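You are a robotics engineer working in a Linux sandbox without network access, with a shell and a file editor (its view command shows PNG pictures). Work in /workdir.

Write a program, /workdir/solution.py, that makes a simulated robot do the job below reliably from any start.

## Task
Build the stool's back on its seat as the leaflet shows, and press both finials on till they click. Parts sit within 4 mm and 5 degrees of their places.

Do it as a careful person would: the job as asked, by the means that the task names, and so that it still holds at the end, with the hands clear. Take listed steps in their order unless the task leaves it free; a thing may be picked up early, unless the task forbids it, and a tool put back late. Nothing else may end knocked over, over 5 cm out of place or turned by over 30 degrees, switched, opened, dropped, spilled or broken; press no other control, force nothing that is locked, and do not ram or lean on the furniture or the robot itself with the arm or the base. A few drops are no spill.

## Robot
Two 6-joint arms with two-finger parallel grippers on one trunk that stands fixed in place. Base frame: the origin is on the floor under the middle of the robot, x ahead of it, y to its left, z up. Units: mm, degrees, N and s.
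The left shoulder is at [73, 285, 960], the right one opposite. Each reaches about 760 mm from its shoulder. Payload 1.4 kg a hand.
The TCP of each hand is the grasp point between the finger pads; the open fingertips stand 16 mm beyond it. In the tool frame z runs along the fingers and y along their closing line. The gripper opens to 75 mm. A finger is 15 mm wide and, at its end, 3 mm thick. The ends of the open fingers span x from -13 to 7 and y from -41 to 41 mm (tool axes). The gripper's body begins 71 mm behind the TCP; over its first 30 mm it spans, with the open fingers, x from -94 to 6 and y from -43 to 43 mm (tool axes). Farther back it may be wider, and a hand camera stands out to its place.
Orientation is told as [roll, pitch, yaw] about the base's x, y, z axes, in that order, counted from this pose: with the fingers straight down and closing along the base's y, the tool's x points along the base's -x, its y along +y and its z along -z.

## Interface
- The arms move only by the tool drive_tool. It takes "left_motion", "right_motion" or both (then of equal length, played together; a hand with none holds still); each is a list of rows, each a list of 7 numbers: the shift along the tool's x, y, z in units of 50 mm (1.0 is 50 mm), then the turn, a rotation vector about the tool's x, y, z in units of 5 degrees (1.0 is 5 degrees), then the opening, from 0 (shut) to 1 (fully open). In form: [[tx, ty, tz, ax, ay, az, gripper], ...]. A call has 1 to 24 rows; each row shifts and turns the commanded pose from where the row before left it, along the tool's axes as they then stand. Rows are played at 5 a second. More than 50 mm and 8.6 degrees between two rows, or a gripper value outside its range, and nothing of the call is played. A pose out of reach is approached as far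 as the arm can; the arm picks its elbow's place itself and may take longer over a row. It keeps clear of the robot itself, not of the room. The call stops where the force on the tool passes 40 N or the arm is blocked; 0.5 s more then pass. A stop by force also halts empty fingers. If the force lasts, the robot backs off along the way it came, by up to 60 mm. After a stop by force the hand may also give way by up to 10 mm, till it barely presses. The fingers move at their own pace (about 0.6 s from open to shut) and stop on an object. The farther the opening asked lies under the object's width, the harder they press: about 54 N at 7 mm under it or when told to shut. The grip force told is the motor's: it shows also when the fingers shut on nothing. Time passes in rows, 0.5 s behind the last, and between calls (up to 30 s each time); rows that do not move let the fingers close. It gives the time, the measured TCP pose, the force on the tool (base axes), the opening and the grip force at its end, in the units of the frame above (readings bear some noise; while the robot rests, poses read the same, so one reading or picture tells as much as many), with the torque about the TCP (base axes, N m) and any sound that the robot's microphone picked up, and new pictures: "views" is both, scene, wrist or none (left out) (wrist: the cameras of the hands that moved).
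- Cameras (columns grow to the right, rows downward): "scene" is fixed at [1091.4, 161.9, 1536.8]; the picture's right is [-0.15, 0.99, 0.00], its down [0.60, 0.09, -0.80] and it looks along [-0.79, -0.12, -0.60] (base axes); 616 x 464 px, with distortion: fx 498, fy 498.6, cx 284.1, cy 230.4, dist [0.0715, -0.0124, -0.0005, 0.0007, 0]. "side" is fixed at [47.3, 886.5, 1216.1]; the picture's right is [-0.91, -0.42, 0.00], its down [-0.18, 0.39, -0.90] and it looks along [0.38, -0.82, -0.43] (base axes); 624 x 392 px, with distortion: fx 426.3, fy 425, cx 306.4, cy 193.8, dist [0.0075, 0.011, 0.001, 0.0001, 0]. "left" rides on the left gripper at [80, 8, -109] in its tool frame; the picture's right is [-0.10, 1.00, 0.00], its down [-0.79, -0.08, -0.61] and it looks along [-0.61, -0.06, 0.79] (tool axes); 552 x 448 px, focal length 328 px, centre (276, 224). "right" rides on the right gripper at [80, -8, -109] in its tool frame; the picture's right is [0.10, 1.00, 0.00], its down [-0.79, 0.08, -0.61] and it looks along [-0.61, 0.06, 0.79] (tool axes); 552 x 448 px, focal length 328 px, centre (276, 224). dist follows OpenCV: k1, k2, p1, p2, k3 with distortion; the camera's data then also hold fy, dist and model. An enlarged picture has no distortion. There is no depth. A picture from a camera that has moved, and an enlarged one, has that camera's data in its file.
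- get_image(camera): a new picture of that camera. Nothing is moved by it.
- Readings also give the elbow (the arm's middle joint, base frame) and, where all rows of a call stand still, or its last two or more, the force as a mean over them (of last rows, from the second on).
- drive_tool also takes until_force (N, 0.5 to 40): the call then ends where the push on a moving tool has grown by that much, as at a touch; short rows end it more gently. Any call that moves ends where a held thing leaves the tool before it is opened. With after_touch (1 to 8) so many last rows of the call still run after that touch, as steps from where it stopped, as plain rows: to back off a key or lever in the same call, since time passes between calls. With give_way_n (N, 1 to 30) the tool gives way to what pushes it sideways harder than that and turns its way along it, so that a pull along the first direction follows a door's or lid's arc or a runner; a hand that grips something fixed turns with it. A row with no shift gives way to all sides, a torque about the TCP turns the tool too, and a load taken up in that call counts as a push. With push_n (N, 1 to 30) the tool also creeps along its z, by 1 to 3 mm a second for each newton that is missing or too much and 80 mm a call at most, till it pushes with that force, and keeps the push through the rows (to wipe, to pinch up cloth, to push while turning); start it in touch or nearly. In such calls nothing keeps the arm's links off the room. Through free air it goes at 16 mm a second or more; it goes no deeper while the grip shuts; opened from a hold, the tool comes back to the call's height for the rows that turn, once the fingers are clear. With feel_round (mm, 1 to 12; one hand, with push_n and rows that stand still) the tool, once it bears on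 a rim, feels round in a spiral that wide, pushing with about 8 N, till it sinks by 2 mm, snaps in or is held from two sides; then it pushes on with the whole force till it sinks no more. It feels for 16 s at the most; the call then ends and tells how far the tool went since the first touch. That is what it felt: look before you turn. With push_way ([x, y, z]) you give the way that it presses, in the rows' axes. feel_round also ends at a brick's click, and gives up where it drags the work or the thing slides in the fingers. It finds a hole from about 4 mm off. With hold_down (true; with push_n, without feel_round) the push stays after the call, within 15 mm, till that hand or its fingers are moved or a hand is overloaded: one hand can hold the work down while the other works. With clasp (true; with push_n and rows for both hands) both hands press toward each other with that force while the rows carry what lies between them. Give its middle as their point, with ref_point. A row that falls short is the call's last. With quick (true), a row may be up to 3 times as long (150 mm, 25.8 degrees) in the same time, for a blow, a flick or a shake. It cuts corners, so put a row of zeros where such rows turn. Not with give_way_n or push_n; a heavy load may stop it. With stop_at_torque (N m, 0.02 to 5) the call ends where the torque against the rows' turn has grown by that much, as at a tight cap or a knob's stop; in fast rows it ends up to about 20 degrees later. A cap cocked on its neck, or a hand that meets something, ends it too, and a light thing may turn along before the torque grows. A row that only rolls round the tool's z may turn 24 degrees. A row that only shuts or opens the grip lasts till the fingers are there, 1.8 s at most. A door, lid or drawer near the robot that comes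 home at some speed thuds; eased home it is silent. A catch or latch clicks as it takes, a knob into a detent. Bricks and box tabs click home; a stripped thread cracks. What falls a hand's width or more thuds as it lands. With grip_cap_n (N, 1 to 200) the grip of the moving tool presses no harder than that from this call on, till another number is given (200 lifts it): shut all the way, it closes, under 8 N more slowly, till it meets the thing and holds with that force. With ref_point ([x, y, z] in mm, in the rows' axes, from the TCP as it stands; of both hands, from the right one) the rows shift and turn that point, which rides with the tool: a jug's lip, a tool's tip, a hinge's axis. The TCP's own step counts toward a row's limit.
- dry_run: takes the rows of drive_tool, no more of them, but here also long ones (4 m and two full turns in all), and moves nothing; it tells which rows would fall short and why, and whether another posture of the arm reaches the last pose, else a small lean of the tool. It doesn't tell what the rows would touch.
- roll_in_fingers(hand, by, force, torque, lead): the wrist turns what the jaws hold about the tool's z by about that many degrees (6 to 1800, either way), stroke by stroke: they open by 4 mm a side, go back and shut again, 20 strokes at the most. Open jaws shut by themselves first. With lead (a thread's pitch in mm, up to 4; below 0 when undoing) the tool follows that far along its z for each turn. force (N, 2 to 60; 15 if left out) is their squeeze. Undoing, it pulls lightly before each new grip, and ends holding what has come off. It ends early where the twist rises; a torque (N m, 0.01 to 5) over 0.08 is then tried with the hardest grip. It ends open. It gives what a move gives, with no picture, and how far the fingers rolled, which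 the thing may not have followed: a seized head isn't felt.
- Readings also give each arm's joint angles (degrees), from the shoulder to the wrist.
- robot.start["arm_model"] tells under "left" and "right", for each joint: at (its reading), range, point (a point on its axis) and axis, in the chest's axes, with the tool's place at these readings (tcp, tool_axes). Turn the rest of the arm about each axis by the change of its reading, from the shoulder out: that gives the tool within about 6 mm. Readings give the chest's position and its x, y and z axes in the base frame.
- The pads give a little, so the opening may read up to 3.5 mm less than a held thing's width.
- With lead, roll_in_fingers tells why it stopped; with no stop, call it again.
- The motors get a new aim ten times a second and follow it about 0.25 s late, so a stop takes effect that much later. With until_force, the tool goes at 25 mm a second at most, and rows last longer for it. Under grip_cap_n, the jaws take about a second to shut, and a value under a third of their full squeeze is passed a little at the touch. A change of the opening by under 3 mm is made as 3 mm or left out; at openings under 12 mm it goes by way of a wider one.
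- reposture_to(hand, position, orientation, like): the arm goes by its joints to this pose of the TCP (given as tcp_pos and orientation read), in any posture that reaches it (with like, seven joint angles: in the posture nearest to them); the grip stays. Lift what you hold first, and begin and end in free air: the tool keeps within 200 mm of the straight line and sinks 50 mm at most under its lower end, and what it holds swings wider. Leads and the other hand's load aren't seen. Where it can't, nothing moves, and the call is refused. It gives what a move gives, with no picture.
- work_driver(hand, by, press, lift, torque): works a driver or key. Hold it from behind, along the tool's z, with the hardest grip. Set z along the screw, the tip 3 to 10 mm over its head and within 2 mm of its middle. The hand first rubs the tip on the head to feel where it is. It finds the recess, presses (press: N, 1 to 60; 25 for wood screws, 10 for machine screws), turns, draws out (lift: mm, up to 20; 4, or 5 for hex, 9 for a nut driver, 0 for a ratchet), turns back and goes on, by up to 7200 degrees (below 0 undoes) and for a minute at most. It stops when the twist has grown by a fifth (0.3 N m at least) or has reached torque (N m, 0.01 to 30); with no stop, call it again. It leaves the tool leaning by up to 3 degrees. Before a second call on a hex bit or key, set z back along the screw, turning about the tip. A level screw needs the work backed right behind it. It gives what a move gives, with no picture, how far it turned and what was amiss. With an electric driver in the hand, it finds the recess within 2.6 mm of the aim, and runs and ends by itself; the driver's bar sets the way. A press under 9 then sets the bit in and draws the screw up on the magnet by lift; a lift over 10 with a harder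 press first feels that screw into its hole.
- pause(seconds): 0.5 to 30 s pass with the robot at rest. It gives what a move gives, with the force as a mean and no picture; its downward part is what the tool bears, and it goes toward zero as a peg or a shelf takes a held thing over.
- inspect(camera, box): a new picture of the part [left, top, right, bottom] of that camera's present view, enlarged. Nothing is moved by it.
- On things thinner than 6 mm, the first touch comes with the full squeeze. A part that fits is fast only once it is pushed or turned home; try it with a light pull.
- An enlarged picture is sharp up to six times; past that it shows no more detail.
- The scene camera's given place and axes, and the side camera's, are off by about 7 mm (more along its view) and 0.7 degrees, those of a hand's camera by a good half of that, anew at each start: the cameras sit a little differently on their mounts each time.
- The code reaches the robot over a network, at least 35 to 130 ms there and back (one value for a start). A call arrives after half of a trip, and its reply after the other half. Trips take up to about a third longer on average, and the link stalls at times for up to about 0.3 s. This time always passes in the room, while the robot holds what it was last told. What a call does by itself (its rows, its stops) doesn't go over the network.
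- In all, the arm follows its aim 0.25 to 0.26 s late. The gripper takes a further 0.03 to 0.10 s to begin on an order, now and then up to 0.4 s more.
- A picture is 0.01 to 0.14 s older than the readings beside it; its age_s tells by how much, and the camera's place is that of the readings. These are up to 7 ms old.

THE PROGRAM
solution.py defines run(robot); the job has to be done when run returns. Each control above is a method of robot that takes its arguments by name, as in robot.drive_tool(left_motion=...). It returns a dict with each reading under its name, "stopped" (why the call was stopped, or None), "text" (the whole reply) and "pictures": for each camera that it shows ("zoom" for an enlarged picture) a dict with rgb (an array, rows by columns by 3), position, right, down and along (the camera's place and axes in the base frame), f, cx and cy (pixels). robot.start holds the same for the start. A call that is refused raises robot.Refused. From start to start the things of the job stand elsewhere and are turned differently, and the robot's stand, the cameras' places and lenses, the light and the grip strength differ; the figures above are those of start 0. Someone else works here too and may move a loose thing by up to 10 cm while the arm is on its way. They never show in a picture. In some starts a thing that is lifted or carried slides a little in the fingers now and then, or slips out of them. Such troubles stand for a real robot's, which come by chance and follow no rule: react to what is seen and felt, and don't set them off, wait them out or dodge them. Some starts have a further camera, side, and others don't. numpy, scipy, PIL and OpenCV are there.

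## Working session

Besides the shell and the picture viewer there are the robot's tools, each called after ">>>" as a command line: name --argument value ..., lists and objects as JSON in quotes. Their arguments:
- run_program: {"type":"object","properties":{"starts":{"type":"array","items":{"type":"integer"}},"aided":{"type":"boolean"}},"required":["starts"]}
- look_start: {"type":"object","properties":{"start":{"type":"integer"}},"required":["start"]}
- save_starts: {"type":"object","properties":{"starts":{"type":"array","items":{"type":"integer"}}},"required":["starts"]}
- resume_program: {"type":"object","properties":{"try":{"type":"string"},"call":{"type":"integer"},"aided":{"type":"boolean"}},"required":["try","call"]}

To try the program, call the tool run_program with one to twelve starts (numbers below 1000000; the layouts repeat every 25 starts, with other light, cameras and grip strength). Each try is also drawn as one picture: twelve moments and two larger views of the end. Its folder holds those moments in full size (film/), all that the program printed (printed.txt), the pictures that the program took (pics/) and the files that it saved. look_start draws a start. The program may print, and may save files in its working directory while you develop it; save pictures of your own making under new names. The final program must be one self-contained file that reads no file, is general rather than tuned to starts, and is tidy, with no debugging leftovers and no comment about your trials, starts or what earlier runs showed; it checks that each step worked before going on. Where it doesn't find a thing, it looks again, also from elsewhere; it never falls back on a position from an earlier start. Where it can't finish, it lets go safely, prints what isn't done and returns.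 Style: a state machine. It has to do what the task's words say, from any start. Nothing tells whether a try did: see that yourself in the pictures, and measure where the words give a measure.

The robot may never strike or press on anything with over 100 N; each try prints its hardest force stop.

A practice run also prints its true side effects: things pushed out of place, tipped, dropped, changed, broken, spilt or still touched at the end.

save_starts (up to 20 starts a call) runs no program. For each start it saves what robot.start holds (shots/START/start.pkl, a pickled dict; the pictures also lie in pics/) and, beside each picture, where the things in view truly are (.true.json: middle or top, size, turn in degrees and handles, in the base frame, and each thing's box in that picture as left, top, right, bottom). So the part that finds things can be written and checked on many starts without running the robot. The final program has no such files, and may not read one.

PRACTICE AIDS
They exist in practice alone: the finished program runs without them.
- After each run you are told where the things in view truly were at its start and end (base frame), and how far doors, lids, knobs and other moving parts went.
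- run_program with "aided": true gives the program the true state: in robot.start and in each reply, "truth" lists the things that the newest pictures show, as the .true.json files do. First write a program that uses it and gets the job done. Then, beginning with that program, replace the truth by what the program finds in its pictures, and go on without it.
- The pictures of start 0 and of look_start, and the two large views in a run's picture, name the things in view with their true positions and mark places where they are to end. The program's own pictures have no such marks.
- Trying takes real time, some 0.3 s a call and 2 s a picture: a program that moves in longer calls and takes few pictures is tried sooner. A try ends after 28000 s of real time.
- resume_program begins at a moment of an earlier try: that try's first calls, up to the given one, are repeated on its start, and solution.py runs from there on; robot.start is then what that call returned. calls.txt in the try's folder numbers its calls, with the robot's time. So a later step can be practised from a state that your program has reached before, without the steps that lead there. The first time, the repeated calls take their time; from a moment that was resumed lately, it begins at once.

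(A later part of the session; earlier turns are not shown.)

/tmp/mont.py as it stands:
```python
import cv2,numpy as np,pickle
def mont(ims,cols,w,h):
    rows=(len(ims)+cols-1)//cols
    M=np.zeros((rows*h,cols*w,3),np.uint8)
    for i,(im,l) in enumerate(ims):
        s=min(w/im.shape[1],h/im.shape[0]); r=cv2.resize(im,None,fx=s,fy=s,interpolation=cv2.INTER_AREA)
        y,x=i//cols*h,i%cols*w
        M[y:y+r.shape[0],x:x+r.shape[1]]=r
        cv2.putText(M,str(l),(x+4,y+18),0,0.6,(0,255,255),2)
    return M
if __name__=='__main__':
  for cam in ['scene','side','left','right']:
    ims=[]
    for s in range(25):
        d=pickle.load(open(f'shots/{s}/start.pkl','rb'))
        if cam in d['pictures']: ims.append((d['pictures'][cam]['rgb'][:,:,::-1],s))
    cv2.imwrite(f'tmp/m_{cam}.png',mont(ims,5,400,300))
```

View /workdir/tmp/m_scene.png

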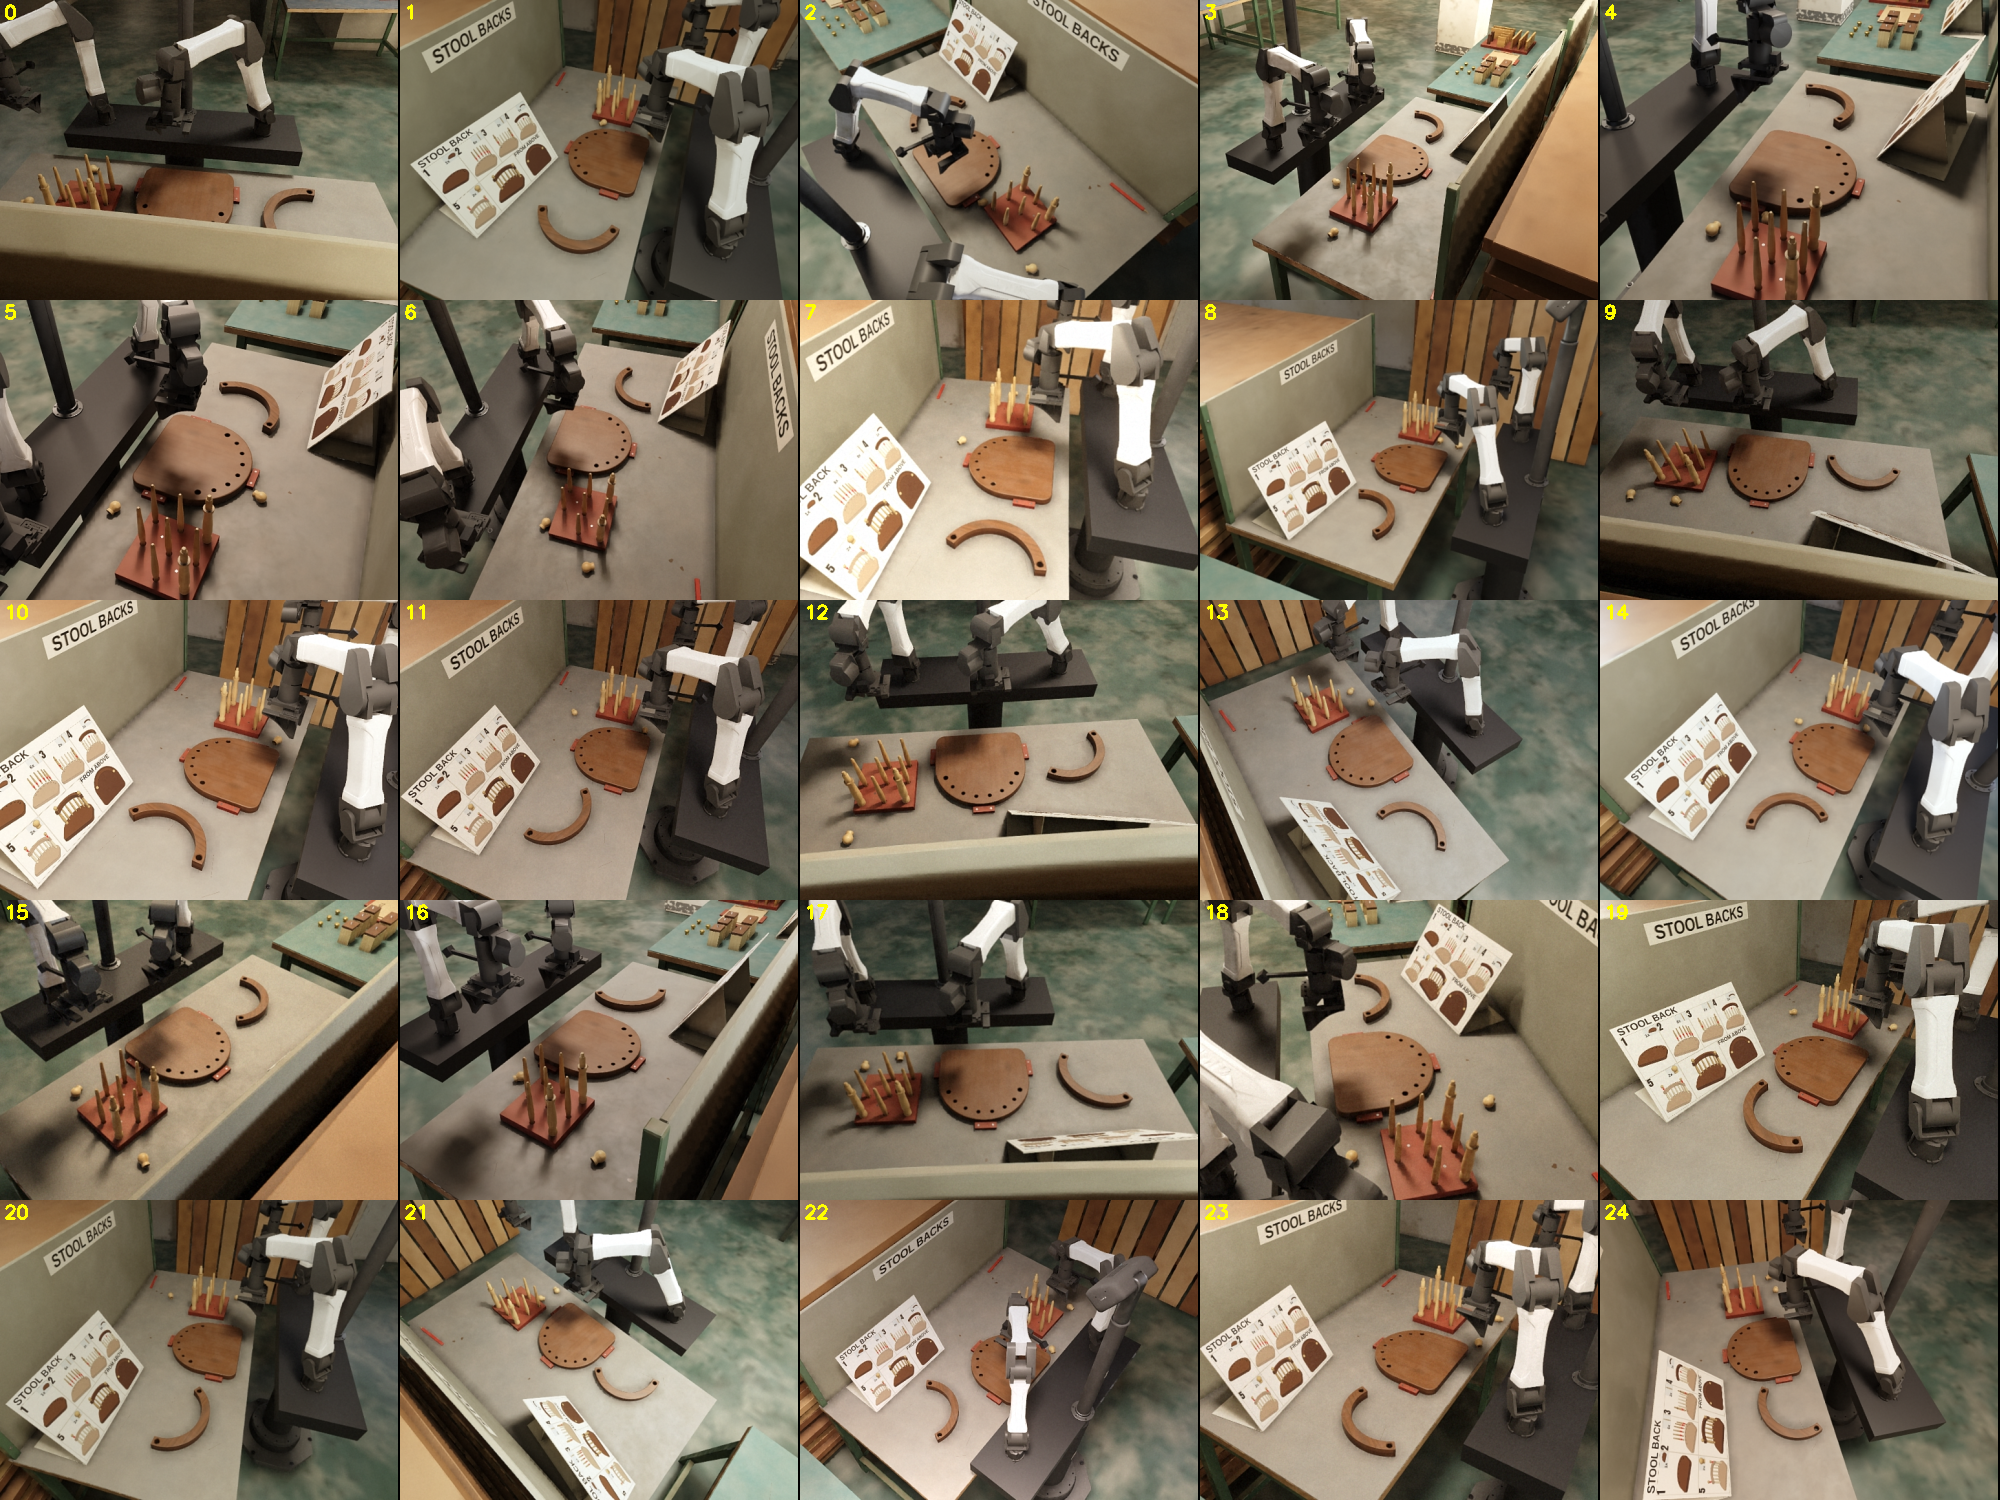

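View /workdir/tmp/a.png

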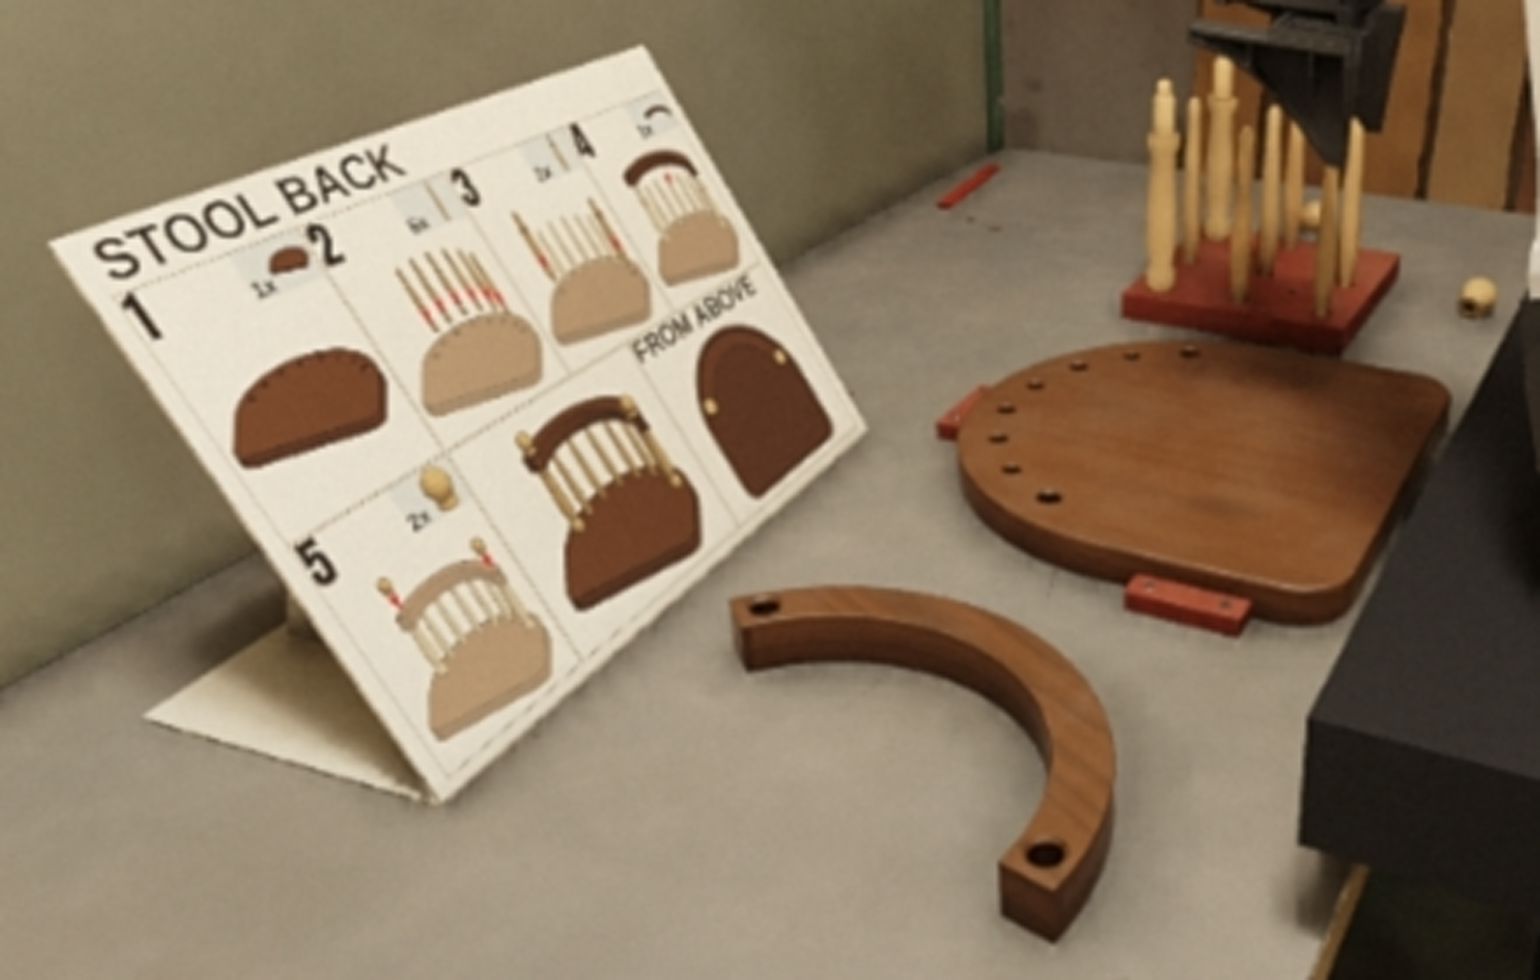

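```bash
cd /workdir; cat > solution.py <<'E'
import numpy as np
def run(robot):
    print(robot.start.get('truth'))
    for cam,box in [('side',[10,85,260,315]),('side',[60,130,200,230]),('side',[70,190,200,300]),('side',[315,90,415,180]),('side',[200,235,330,355]),('side',[265,165,425,265]),('right',[440,90,520,155]),('right',[280,225,350,280]),('left',[200,150,470,260]),('side',[400,145,445,180])]:
        r=robot.inspect(camera=cam,box=box)
        p=r['pictures']['zoom']
        print({k:(v.shape if k=='rgb' else v) for k,v in p.items()}, r.get('clock'))
    print(r['text']); print(r.keys())
    print([a for a in dir(robot) if not a.startswith('_')])
    r=robot.dry_run(right_motion=[[-8,0,0,0,0,0,1],[-8,0,0,0,0,0,1]])
    print(r)
E
```

```text
(no output)
```

>>> run_program --starts '[0]' --aided true

```text
start 0: the program ran to its end; ended at 1 s after 11 calls; force stops 0; side effects: none; picture: runs/004_start0/film.png
truly, at the start (base frame, mm): back post middle [475.0, -340.0, 842.0], turned -90.0 degrees; spindle middle [405.0, -200.0, 827.0], turned -90.0 degrees; spindle middle [335.0, -270.0, 827.0], turned -90.0 degrees; spindle middle [405.0, -270.0, 827.0], turned -90.0 degrees; spindle middle [405.0, -340.0, 827.0], turned -90.0 degrees; spindle middle [475.0, -270.0, 827.0], turned -90.0 degrees; spindle middle [335.0, -200.0, 827.0], turned -90.0 degrees; back post middle [475.0, -200.0, 842.0], turned -90.0 degrees; back rail middle [357.0, 369.0, 756.0], turned 154.0 degrees; ball finial middle [417.0, -463.0, 754.0], turned -75.0 degrees; ball finial middle [231.0, -309.0, 754.0], turned 82.0 degrees; stool seat middle [358.0, 50.0, 754.0], turned -90.0 degrees
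truly, at the end (base frame, mm): back post middle [475.0, -340.0, 842.0], turned -90.0 degrees; spindle middle [405.0, -200.0, 827.0], turned -90.0 degrees; spindle middle [335.0, -270.0, 827.0], turned -90.0 degrees; spindle middle [405.0, -270.0, 827.0], turned -90.0 degrees; spindle middle [405.0, -340.0, 827.0], turned -90.0 degrees; spindle middle [475.0, -270.0, 827.0], turned -90.0 degrees; spindle middle [335.0, -200.0, 827.0], turned -90.0 degrees; back post middle [475.0, -200.0, 842.0], turned -90.0 degrees; back rail middle [357.0, 369.0, 756.0], turned 154.0 degrees; ball finial middle [417.0, -463.0, 754.0], turned -75.0 degrees; ball finial middle [231.0, -309.0, 754.0], turned 82.0 degrees; stool seat middle [358.0, 50.0, 754.0], turned -90.0 degrees
3,  886.5, 1216.1]), 'right': array([-0.9092, -0.4163,  0.    ]), 'down': array([-0.1803,  0.3937, -0.9014]), 'along': array([ 0.3752, -0.8196, -0.433 ]), 'f': 4721.4, 'cx': -973.0, 'cy': 542.0, 'age_s': 0.049, 'rgb': (388, 624, 3)} None
11.08 times; it has an f, cx and cy of its own
dict_keys(['stopped', 'text', '11.08 times; it has an f, cx and cy of its own', 'truth', 'pictures'])
['Refused', 'start']
{'stopped': None, 'text': 'right hand would fall short: row 1, 2 (row 1: joint 4 at its end (1 is at the shoulder); short by 187.0 mm and 0.0 degrees; no clear posture reaches the last pose from here)', 'right hand would fall short': 'row 1, 2 (row 1: joint 4 at its end (1 is at the shoulder); short by 187.0 mm and 0.0 degrees; no clear posture reaches the last pose from here)', 'truth': [{'name': 'back post', 'centre': [475.0, -340.0, 842.0], 'size': [26.0, 26.0, 194.0], 'yaw': -90.0, 'tilt': 0, 'foot_top_z': [745.0, 939.0]}, {'name': 'spindle', 'centre': [405.0, -200.0, 827.0], 'size': [17.0, 17.0, 164.0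], 'yaw': -90.0, 'tilt': 0, 'foot_top_z': [745.0, 909.0]}, {'name': 'spindle', 'centre': [335.0, -270.0, 827.0], 'size': [17.0, 17.0, 164.0], 'yaw': -90.0, 'tilt': 0, 'foot_top_z': [745.0, 909.0]}, {'name': 'spindle', 'centre': [405.0, -270.0, 827.0], 'size': [17.0, 17.0, 164.0], 'yaw': -90.0, 'tilt': 0, 'foot_top_z': [745.0, 909.0]}, {'name': 'spindle', 'centre': [405.0, -340.0, 827.0], 'size': [17.0, 17.0, 164.0], 'yaw': -90.0, 'tilt': 0, 'foot_top_z': [745.0, 909.0]}, {'name': 'spindle', 'centre': [475.0, -270.0, 827.0], 'size': [17.0, 17.0, 164.0], 'yaw': -90.0, 'tilt': 0, 'foot_top_z': [745.0, 909.0]}, {'name': 'spindle', 'centre': [335.0, -200.0, 827.0], 'size': [17.0, 17.0, 164.0], 'yaw': -90.0, 'tilt': 0, 'foot_top_z': [745.0, 909.0]}, {'name': 'back post', 'centre': [475.0, -200.0, 842.0], 'size': [26.0, 26.0, 194.0], 'yaw': -90.0, 'tilt': 0, 'foot_top_z': [745.0, 939.0]}, {'name': 'back rail', 'centre': [357.0, 369.0, 756.0], 'size': [284.0, 117.0, 32.0], 'yaw': 154.0, 'tilt': 0, 'foot_top_z': [740.0, 772.0]}, {'name': 'ball finial', 'centre': [417.0, -463.0, 754.0], 'size': [30.0, 30.0, 37.0], 'yaw': -75.0, 'tilt': 79, 'foot_top_z': [736.0, 773.0]}, {'name': 'ball finial', 'centre': [231.0, -309.0, 754.0], 'size': [30.0, 30.0, 37.0], 'yaw': 82.0, 'tilt': 79, 'foot_top_z': [736.0, 773.0]}, {'name': 'stool seat', 'centre': [358.0, 50.0, 754.0], 'size': [320.0, 305.0, 28.0], 'yaw': -90.0, 'tilt': 0, 'foot_top_z': [740.0, 768.0]}], 'pictures': {}}
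```

```bash
cd /workdir; ls -R runs/004_start0; cat runs/004_start0/calls.txt; cat > /tmp/mm.py <<'E'
import sys,cv2,numpy as np
sys.path.insert(0,'/tmp')
from mont import mont
out,cols,w,h=sys.argv[1],int(sys.argv[2]),int(sys.argv[3]),int(sys.argv[4])
ims=[(cv2.imread(f),f.split('/')[-1][:-4]) for f in sys.argv[5:]]
cv2.imwrite(out,mont(ims,cols,w,h))
E
mkdir -p tools; cp /tmp/mm.py /tmp/mont.py tools/; sed -i "s#/tmp#/workdir/tools#" tools/mm.py; python3 tools/mm.py tmp/a.png 3 620 480 $(ls runs/004_start0/pics/*zoom*.png | head -9)
```

```text
runs/004_start0:
calls.txt
film
film.png
pics
printed.txt
solution.py

runs/004_start0/film:
00_0s.png
01_0s.png
02_0s.png
03_0s.png
04_0s.png
05_0s.png
06_1s.png
07_1s.png
08_1s.png
09_1s.png
10_1s.png
11_1s.png

runs/004_start0/pics:
000_left.json
000_left.png
000_right.json
000_right.png
000_scene.json
000_scene.png
000_side.json
000_side.png
001_zoom.json
001_zoom.png
002_zoom.json
002_zoom.png
003_zoom.json
003_zoom.png
004_zoom.json
004_zoom.png
005_zoom.json
005_zoom.png
006_zoom.json
006_zoom.png
007_zoom.json
007_zoom.png
008_zoom.json
008_zoom.png
009_zoom.json
009_zoom.png
010_zoom.json
010_zoom.png
1 0.1 s inspect
2 0.1 s inspect
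3 0.2 s inspect
4 0.3 s inspect
5 0.3 s inspect
6 0.4 s inspect
7 0.5 s inspect
8 0.6 s inspect
9 0.6 s inspect
10 0.7 s inspect
11 0.8 s dry_run
```

View /workdir/tmp/a.png

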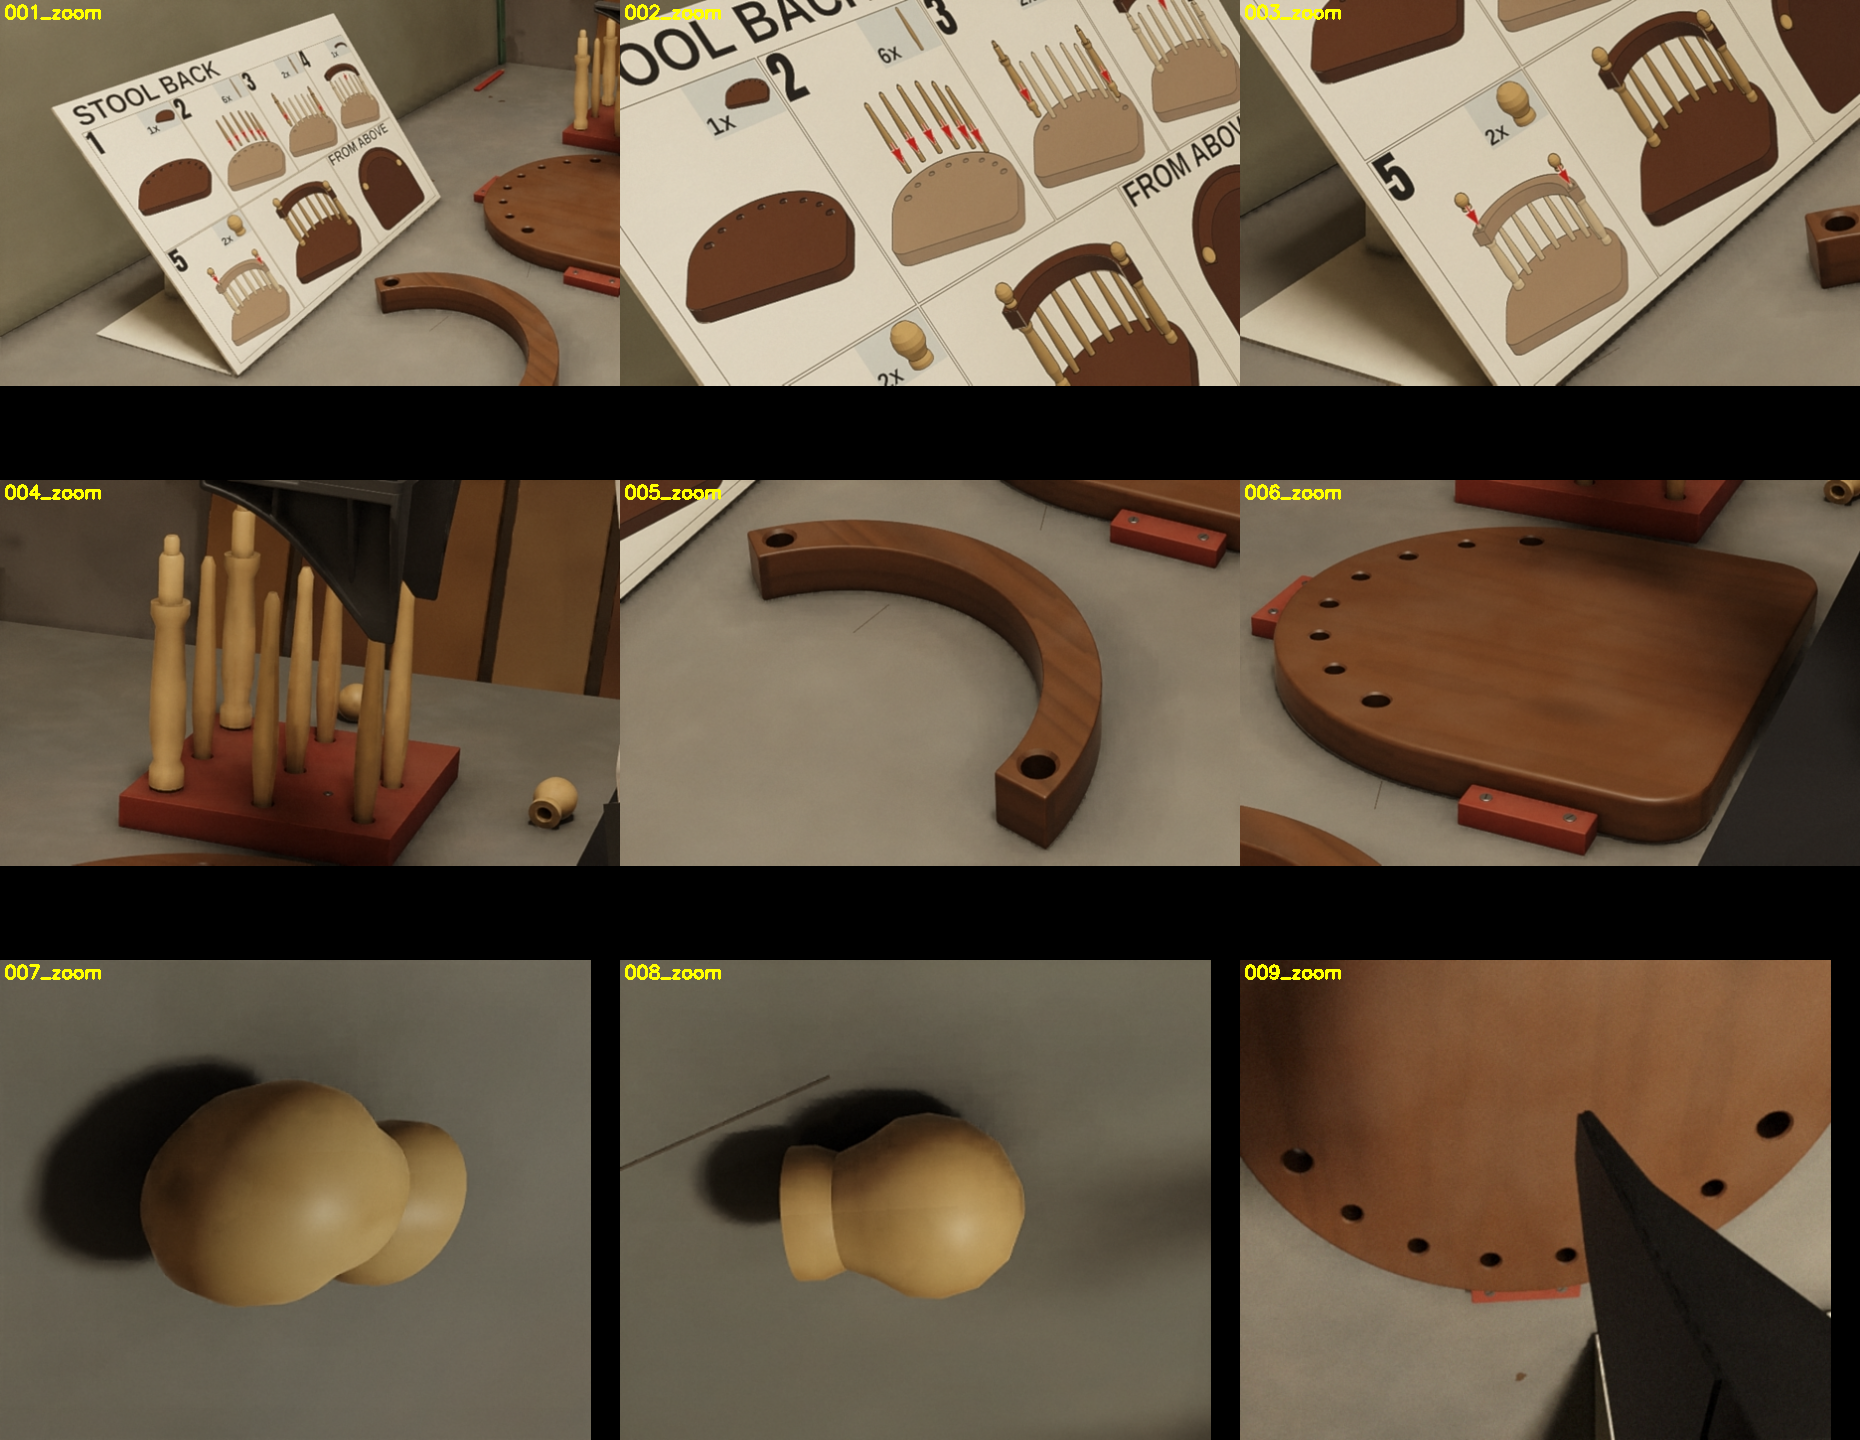

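```bash
cd /workdir; mkdir -p dev; cat > dev/kin0.py <<'E'
import numpy as np,pickle
from scipy.spatial.transform import Rotation as Ro
def rot(v): return Ro.from_rotvec(v).as_matrix()
R0=np.diag([-1.,1,-1])
def pose(yaw,tilt,roll=0): return Ro.from_euler('xyz',[roll,-tilt,yaw],degrees=True).as_matrix()@R0
class Kin:
    def __init__(s,m,chest):
        k=[0,1,3,4,5,6]
        s.at=np.array(m['at'])[k]; s.rng=np.array(m['range'])[k]; s.P=np.array(m['point'])[k]+chest; s.A=np.array(m['axis'])[k]; s.A/=np.linalg.norm(s.A,axis=1)[:,None]
        s.tcp=np.array(m['tcp'])+chest; s.R=np.array(m['tool_axes']).T
    def fk(s,q):
        R=np.eye(3);t=np.zeros(3);P=[];A=[]
        for i in range(6):
            P.append(R@s.P[i]+t);A.append(R@s.A[i])
            r=rot(s.A[i]*np.radians(q[i]-s.at[i]))
            t=t+R@(s.P[i]-r@s.P[i]);R=R@r
        return R@s.tcp+t,R@s.R,np.array(P),np.array(A)
if __name__=='__main__':
    d=pickle.load(open('shots/0/start.pkl','rb'))
    np.set_printoptions(precision=2,suppress=True)
    for h in ['left','right']:
        K=Kin(d['arm_model'][h],np.array(d['chest position']))
        for q in [[0,0,90,0,90,0],[0,0,0,0,90,0],[20,0,90,0,90,0],[0,20,90,0,90,0],[0,0,90,20,90,0],[0,0,90,0,110,0],[0,0,90,0,90,20]]:
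            p,R,P,A=K.fk(q); print(h,q,p,R.T.ravel()); 
            if q[0]+q[1]+q[3]+q[5]==0 and q[4]==90: print(P,A)
E
python3 dev/kin0.py
```

```text
left [0, 0, 90, 0, 90, 0] [ 565.14  300.27 1240.17] [ 0. -0. -1. -0.  1.  0.  1.  0.  0.]
[[  59.8   300.2   919.2 ]
 [  79.78  300.16  960.1 ]
 [  79.75  300.2  1224.13]
 [ 324.77  300.23 1284.14]
 [ 398.81  300.24 1323.68]
 [ 434.08  300.23 1284.18]] [[ 0.  0. -1.]
 [-0.  1.  0.]
 [-0.  1. -0.]
 [-0.  1.  0.]
 [-0. -0.  1.]
 [-1. -0. -0.]]
left [0, 0, 0, 0, 90, 0] [  63.72  300.25 1709.52] [ 1.  0.  0. -0.  1.  0. -0.  0.  1.]
[[  59.8   300.2   919.2 ]
 [  79.78  300.16  960.1 ]
 [  79.75  300.2  1224.13]
 [  19.75  300.21 1469.15]
 [ -19.79  300.22 1543.19]
 [  19.7   300.21 1578.46]] [[ 0.  0. -1.]
 [-0.  1.  0.]
 [-0.  1. -0.]
 [-0.  1. -0.]
 [-1. -0. -0.]
 [ 0. -0. -1.]]
left [20, 0, 90, 0, 90, 0] [ 534.69  127.43 1240.17] [ 0.   -0.   -1.    0.34  0.94  0.    0.94 -0.34  0.  ]
left [0, 20, 90, 0, 90, 0] [ 631.66  300.28 1057.28] [-0.34 -0.   -0.94 -0.    1.    0.    0.94  0.   -0.34]
left [0, 0, 90, 20, 90, 0] [ 535.61  300.27 1160.61] [-0.34 -0.   -0.94 -0.    1.    0.    0.94  0.   -0.34]
left [0, 0, 90, 0, 110, 0] [ 555.1   357.16 1240.17] [ 0.    0.   -1.   -0.34  0.94  0.    0.94  0.34  0.  ]
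left [0, 0, 90, 0, 90, 20] [ 565.14  285.22 1242.81] [ 0.   -0.34 -0.94 -0.    0.94 -0.34  1.    0.    0.  ]
right [0, 0, 90, 0, 90, 0] [ 565.12 -299.82 1240.16] [-0. -0. -1. -0.  1.  0.  1.  0. -0.]
[[  59.8  -299.8   919.2 ]
 [  79.76 -299.74  960.1 ]
 [  79.84 -299.82 1224.07]
 [ 324.77 -299.79 1284.1 ]
 [ 398.83 -299.78 1323.66]
 [ 434.07 -299.84 1284.13]] [[ 0.  0.  1.]
 [ 0.  1.  0.]
 [ 0.  1.  0.]
 [ 0.  1. -0.]
 [-0. -0. -1.]
 [ 1.  0. -0.]]
right [0, 0, 0, 0, 90, 0] [  63.74 -299.81 1709.34] [ 1. -0. -0. -0.  1. -0.  0.  0.  1.]
[[  59.8  -299.8   919.2 ]
 [  79.76 -299.74  960.1 ]
 [  79.84 -299.82 1224.07]
 [  19.8  -299.79 1468.99]
 [ -19.75 -299.77 1543.06]
 [  19.77 -299.83 1578.3 ]] [[ 0.  0.  1.]
 [ 0.  1.  0.]
 [ 0.  1.  0.]
 [ 0.  1.  0.]
 [ 1. -0. -0.]
 [ 0.  0.  1.]]
right [20, 0, 90, 0, 90, 0] [ 534.65 -126.99 1240.16] [-0.   -0.   -1.   -0.34  0.94  0.    0.94  0.34 -0.  ]
right [0, 20, 90, 0, 90, 0] [ 631.63 -299.82 1057.27] [-0.34 -0.   -0.94 -0.    1.    0.    0.94  0.   -0.34]
right [0, 0, 90, 20, 90, 0] [ 535.59 -299.81 1160.61] [-0.34 -0.   -0.94 -0.    1.    0.    0.94  0.   -0.34]
right [0, 0, 90, 0, 110, 0] [ 555.08 -356.69 1240.17] [-0.   -0.   -1.    0.34  0.94  0.    0.94 -0.34 -0.  ]
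right [0, 0, 90, 0, 90, 20] [ 565.12 -284.78 1242.82] [-0.    0.34 -0.94 -0.    0.94  0.34  1.    0.   -0.  ]
```

```bash
cd /workdir; cat > dev/kin.py <<'E'
import numpy as np,pickle,sys
sys.path.insert(0,'dev')
from kin0 import *
LO=np.array([-148,-88,2,-88,2,-118.]);HI=np.array([173,118,175,88,178,118.])
def ik(hand,p,R):
    s=1 if hand=='right' else -1
    W=p-166.3*R[:,2]-44*R[:,0]-np.array([60,-300*s,960])
    a=np.arctan2(W[1],W[0]); e=np.array([np.cos(a),np.sin(a),0]); n=np.array([-e[1],e[0],0])
    z=R[:,2]; side=np.arcsin(np.clip(z@n,-1,1)); pit=np.arctan2(z@e,z[2])
    pit%=2*np.pi
    r=W@e-20-74*np.sin(pit); h=W[2]-74*np.cos(pit)
    L1=264;L2=np.hypot(245,60);d=np.hypot(r,h)
    c=(d*d-L1*L1-L2*L2)/(2*L1*L2)
    if abs(c)>1: return None
    b=np.arccos(c); q2=np.arctan2(r,h)-np.arctan2(L2*np.sin(b),L1+L2*np.cos(b)); q3=b+np.arctan2(60,245)
    x0=np.cos(pit)*e-np.sin(pit)*np.array([0,0,1]); y0=np.cross(z,x0)
    roll=np.arctan2(R[:,0]@y0,R[:,0]@x0)
    return np.degrees([a*s,q2,q3,pit-q2-q3,np.pi/2+side,roll*s])
def margin(q):
    if q is None: return -99
    m=np.minimum(q-LO,HI-q); m[2]=min(q[2]-13.8-10,175-q[2]); return m.min()
if __name__=='__main__':
    np.set_printoptions(precision=1,suppress=True)
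    d=pickle.load(open('shots/0/start.pkl','rb'))
    for h in ['left','right']:
        K=Kin(d['arm_model'][h],np.array(d['chest position']))
        q=[20,30,70,40,70,30];p,R,_,_=K.fk(q);print(ik(h,p,R))
    for z in [760,830,870,910,950,1000]:
      print('z',z)
      for tilt in [-90,-60,-45,-30,-15,0,15,30,45,60,75,90]:
        out=[]
        for yaw in [0,30,60,90,120,150]:
            rs=[r for r in range(150,800,5) if margin(ik('right',np.array([60+r,-300,z]),pose(yaw,tilt)))>2]
            out.append(f'{min(rs)}-{max(rs)}' if rs else '   -   ')
        print('  tilt %4d'%tilt,out)
E
python3 dev/kin.py
```

```text
[20.  29.9 70.1 40.  70.  30. ]
[ 20.  30.  70.  40. 110.  30.]
z 760
  tilt  -90 ['   -   ', '   -   ', '   -   ', '150-190', '150-290', '150-180']
  tilt  -60 ['150-200', '150-220', '150-285', '150-450', '150-570', '150-220']
  tilt  -45 ['150-275', '150-295', '150-365', '150-485', '150-610', '   -   ']
  tilt  -30 ['150-350', '150-370', '150-425', '150-505', '150-595', '   -   ']
  tilt  -15 ['150-425', '150-435', '150-470', '150-520', '150-575', '   -   ']
  tilt    0 ['150-485', '150-490', '150-505', '150-525', '150-550', '   -   ']
  tilt   15 ['150-550', '150-545', '150-540', '150-530', '   -   ', '   -   ']
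  tilt   30 ['195-610', '175-600', '150-570', '150-525', '   -   ', '   -   ']
  tilt   45 ['255-670', '225-650', '150-595', '255-510', '   -   ', '   -   ']
  tilt   60 ['320-715', '260-690', '175-620', '   -   ', '   -   ', '   -   ']
  tilt   75 ['470-745', '405-715', '245-640', '   -   ', '   -   ', '   -   ']
  tilt   90 ['590-745', '560-720', '480-645', '   -   ', '   -   ', '   -   ']
z 830
  tilt  -90 ['   -   ', '   -   ', '   -   ', '150-175', '150-275', '150-180']
  tilt  -60 ['150-170', '150-185', '150-250', '150-435', '150-570', '150-170']
  tilt  -45 ['150-235', '150-260', '150-335', '150-485', '150-610', '   -   ']
  tilt  -30 ['150-320', '150-340', '150-405', '150-500', '150-590', '   -   ']
  tilt  -15 ['150-400', '150-415', '150-455', '150-510', '150-565', '   -   ']
  tilt    0 ['150-475', '150-480', '150-495', '150-515', '150-540', '   -   ']
  tilt   15 ['150-540', '150-535', '150-530', '150-520', '   -   ', '   -   ']
  tilt   30 ['150-605', '150-590', '150-560', '150-515', '   -   ', '   -   ']
  tilt   45 ['220-665', '165-645', '150-590', '255-500', '   -   ', '   -   ']
  tilt   60 ['300-715', '255-695', '175-615', '   -   ', '   -   ', '   -   ']
  tilt   75 ['390-750', '295-725', '245-645', '   -   ', '   -   ', '   -   ']
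  tilt   90 ['555-765', '525-735', '445-665', '   -   ', '   -   ', '   -   ']
z 870
  tilt  -90 ['   -   ', '   -   ', '   -   ', '150-150', '150-255', '150-180']
  tilt  -60 ['   -   ', '150-150', '150-215', '150-415', '150-570', '150-170']
  tilt  -45 ['150-200', '150-225', '150-305', '150-470', '150-605', '150-210']
  tilt  -30 ['150-285', '150-310', '150-380', '150-490', '150-585', '150-185']
  tilt  -15 ['150-380', '150-395', '150-440', '150-500', '150-560', '   -   ']
  tilt    0 ['150-465', '150-470', '150-485', '150-505', '150-530', '   -   ']
  tilt   15 ['150-525', '150-525', '150-515', '150-505', '   -   ', '   -   ']
  tilt   30 ['150-595', '150-580', '150-550', '150-495', '   -   ', '   -   ']
  tilt   45 ['150-660', '150-640', '150-580', '255-475', '   -   ', '   -   ']
  tilt   60 ['275-710', '150-690', '175-610', '   -   ', '   -   ', '   -   ']
  tilt   75 ['335-750', '165-725', '245-645', '   -   ', '   -   ', '   -   ']
  tilt   90 ['520-770', '485-740', '405-670', '   -   ', '   -   ', '   -   ']
z 910
  tilt  -90 ['   -   ', '   -   ', '   -   ', '   -   ', '150-225', '150-180']
  tilt  -60 ['   -   ', '   -   ', '150-150', '150-375', '150-570', '150-210']
  tilt  -45 ['   -   ', '150-165', '150-250', '150-445', '150-600', '150-210']
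  tilt  -30 ['150-235', '150-260', '150-340', '150-470', '150-575', '150-185']
  tilt  -15 ['150-345', '150-360', '150-410', '150-480', '150-545', '   -   ']
  tilt    0 ['150-440', '150-445', '150-460', '150-485', '150-505', '   -   ']
  tilt   15 ['150-515', '150-510', '150-500', '150-480', '   -   ', '   -   ']
  tilt   30 ['150-580', '150-570', '150-535', '150-470', '   -   ', '   -   ']
  tilt   45 ['150-645', '150-625', '150-565', '255-445', '   -   ', '   -   ']
  tilt   60 ['180-705', '150-680', '175-600', '   -   ', '   -   ', '   -   ']
  tilt   75 ['320-750', '165-720', '245-640', '   -   ', '   -   ', '   -   ']
  tilt   90 ['460-770', '425-745', '380-670', '   -   ', '   -   ', '   -   ']
z 950
  tilt  -90 ['   -   ', '   -   ', '   -   ', '   -   ', '150-165', '150-180']
  tilt  -60 ['   -   ', '   -   ', '   -   ', '150-280', '150-570', '150-220']
  tilt  -45 ['   -   ', '   -   ', '   -   ', '150-400', '150-585', '150-210']
  tilt  -30 ['   -   ', '150-155', '150-270', '150-435', '150-560', '150-185']
  tilt  -15 ['150-285', '150-305', '150-365', '150-445', '150-525', '   -   ']
  tilt    0 ['150-410', '150-415', '150-430', '150-450', '150-470', '   -   ']
  tilt   15 ['150-495', '150-490', '150-480', '150-445', '   -   ', '   -   ']
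  tilt   30 ['150-565', '150-550', '150-515', '150-430', '   -   ', '   -   ']
  tilt   45 ['150-635', '150-610', '150-550', '255-390', '   -   ', '   -   ']
  tilt   60 ['160-695', '150-670', '175-585', '   -   ', '   -   ', '   -   ']
  tilt   75 ['220-745', '165-715', '245-630', '   -   ', '   -   ', '   -   ']
  tilt   90 ['350-770', '310-740', '380-670', '   -   ', '   -   ', '   -   ']
z 1000
  tilt  -90 ['   -   ', '   -   ', '   -   ', '   -   ', '   -   ', '150-170']
  tilt  -60 ['   -   ', '   -   ', '   -   ', '   -   ', '180-570', '165-220']
  tilt  -45 ['   -   ', '   -   ', '   -   ', '   -   ', '165-570', '160-210']
  tilt  -30 ['   -   ', '   -   ', '   -   ', '200-350', '160-535', '150-185']
  tilt  -15 ['   -   ', '   -   ', '   -   ', '165-375', '155-480', '   -   ']
  tilt    0 ['150-335', '150-345', '150-355', '150-380', '175-400', '   -   ']
  tilt   15 ['150-460', '150-455', '150-430', '170-370', '   -   ', '   -   ']
  tilt   30 ['150-535', '150-525', '150-485', '245-320', '   -   ', '   -   ']
  tilt   45 ['150-610', '150-590', '165-525', '   -   ', '   -   ', '   -   ']
  tilt   60 ['150-675', '150-650', '200-565', '   -   ', '   -   ', '   -   ']
  tilt   75 ['200-730', '170-705', '245-615', '   -   ', '   -   ', '   -   ']
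  tilt   90 ['305-765', '255-735', '380-665', '   -   ', '   -   ', '   -   ']
```

```bash
cd /workdir; cat > dev/lib0.py <<'E'
import numpy as np, pickle, cv2
from scipy.spatial.transform import Rotation as Ro
np.set_printoptions(precision=2,suppress=True,linewidth=200)
def rot(v): return Ro.from_rotvec(v).as_matrix()
def rvec(R): return Ro.from_matrix(R).as_rotvec()
R0=np.diag([-1.,1,-1])
def pose(yaw,tilt,roll=0): return Ro.from_euler('xyz',[roll,-tilt,yaw],degrees=True).as_matrix()@R0
def fromrpy(o): return Ro.from_euler('xyz',o,degrees=True).as_matrix()@R0
LO=np.array([-148,-88,2,-88,2,-118.]);HI=np.array([173,118,175,88,178,118.])
def ik(hand,p,R):
    s=1 if hand=='right' else -1
    W=p-166.3*R[:,2]-44*R[:,0]-np.array([60,-300*s,960])
    a=np.arctan2(W[1],W[0]); e=np.array([np.cos(a),np.sin(a),0]); n=np.array([-e[1],e[0],0])
    z=R[:,2]; side=np.arcsin(np.clip(z@n,-1,1)); pit=np.arctan2(z@e,z[2])
    pit%=2*np.pi
    r=W@e-20-74*np.sin(pit); h=W[2]-74*np.cos(pit)
    L1=264;L2=np.hypot(245,60);d=np.hypot(r,h)
    c=(d*d-L1*L1-L2*L2)/(2*L1*L2)
    if abs(c)>1: return None
    b=np.arccos(c); q2=np.arctan2(r,h)-np.arctan2(L2*np.sin(b),L1+L2*np.cos(b)); q3=b+np.arctan2(60,245)
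    x0=np.cos(pit)*e-np.sin(pit)*np.array([0,0,1]); y0=np.cross(z,x0)
    roll=np.arctan2(R[:,0]@y0,R[:,0]@x0)
    return np.degrees([a*s,q2,q3,pit-q2-q3,np.pi/2+side*s,roll*s])
def margin(q):
    if q is None: return -99
    m=np.minimum(q-LO,HI-q); m[2]=min(q[2]-13.8-10,175-q[2]); return m.min()
class Bot:
    def __init__(s,robot):
        s.r=robot; s.last=robot.start; s.log=[]; s.n=0
        s.cmd={h:s.meas(h) for h in('left','right')}; s.grip={h:s.last[h+'_width']/75 for h in('left','right')}
    def meas(s,h): return np.array(s.last[h+'_tcp_pos']),fromrpy(s.last[h+'_orientation'])
    def call(s,name,tag='',**kw):
        r=getattr(s.r,name)(**kw); s.n+=1
        if 'left_tcp_pos' in r: s.last=r
        e={k:v for k,v in r.items() if k!='pictures'}
        e['pictures']={c:{k:v for k,v in p.items() if k!='rgb'} for c,p in r['pictures'].items()}
        e.update(n=s.n,name=name,kw=kw,tag=tag,cmd=dict(s.cmd),state={k:v for k,v in s.last.items() if k.startswith(('left_','right_'))}); s.log.append(e)
        return r
    def save(s): pickle.dump(s.log,open('log.pkl','wb'))
    def go(s,h,p,R,grip=None,step=30,turn=6,hold=0,tag='',**kw):
        p0,Ra=s.cmd[h]; p=np.array(p,float)
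        if grip is not None: s.grip[h]=grip
        w=rvec(Ra.T@R); n=int(max(1,np.ceil(np.linalg.norm(p-p0)/step),np.ceil(np.degrees(np.linalg.norm(w))/turn)))
        rows=[list(( (Ra@rot(w*i/n)).T@(p-p0)/n/50))+list(np.degrees(w)/n/5)+[s.grip[h]] for i in range(n)]+[[0]*6+[s.grip[h]]]*hold
        rows=[[float(x) for x in r] for r in rows]
        s.cmd[h]=(p,R)
        for i in range(0,len(rows),24):
            r=s.call('drive_tool',tag=tag,**{h+'_motion':rows[i:i+24]},**kw)
            if r['stopped']: print('STOP',r['stopped']);break
        return r
    def err(s,h):
        p,R=s.meas(h); return p-s.cmd[h][0],np.degrees(rvec(R@s.cmd[h][1].T))
E
cat > dev/e1.py <<'E'
def run(robot):
    b=Bot(robot); h='right'
    def show(t): print(t,'t',b.last['clock'],'err',*b.err(h),'F',b.last[h+'_force'],'q',b.last[h+'_joint angles'])
    p,R=b.cmd[h]
    for i in range(2): r=b.go(h,p,R); show('zero')
    print(r['text'])
    b.go('left',[300,330,1000],pose(0,20))
    b.go(h,[260,-400,1020],pose(0,25)); show('a')
    b.go(h,[330,-100,1020],pose(30,25)); show('b')
    R=pose(33,60); P=np.array([480,50,920.])
    b.go(h,P,R); show('c')
    for i in range(2): b.go(h,P,R); show('zero')
    for ax in range(3):
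        for d in [1]*8+[-1]*10:
            P=P.copy();P[ax]+=d; b.go(h,P,R); show(f'ax{ax} {d}')
    b.call('pause',seconds=3); show('pause')
    b.save()
E
cat dev/lib0.py dev/e1.py > solution.py
```

```text
(no output)
```

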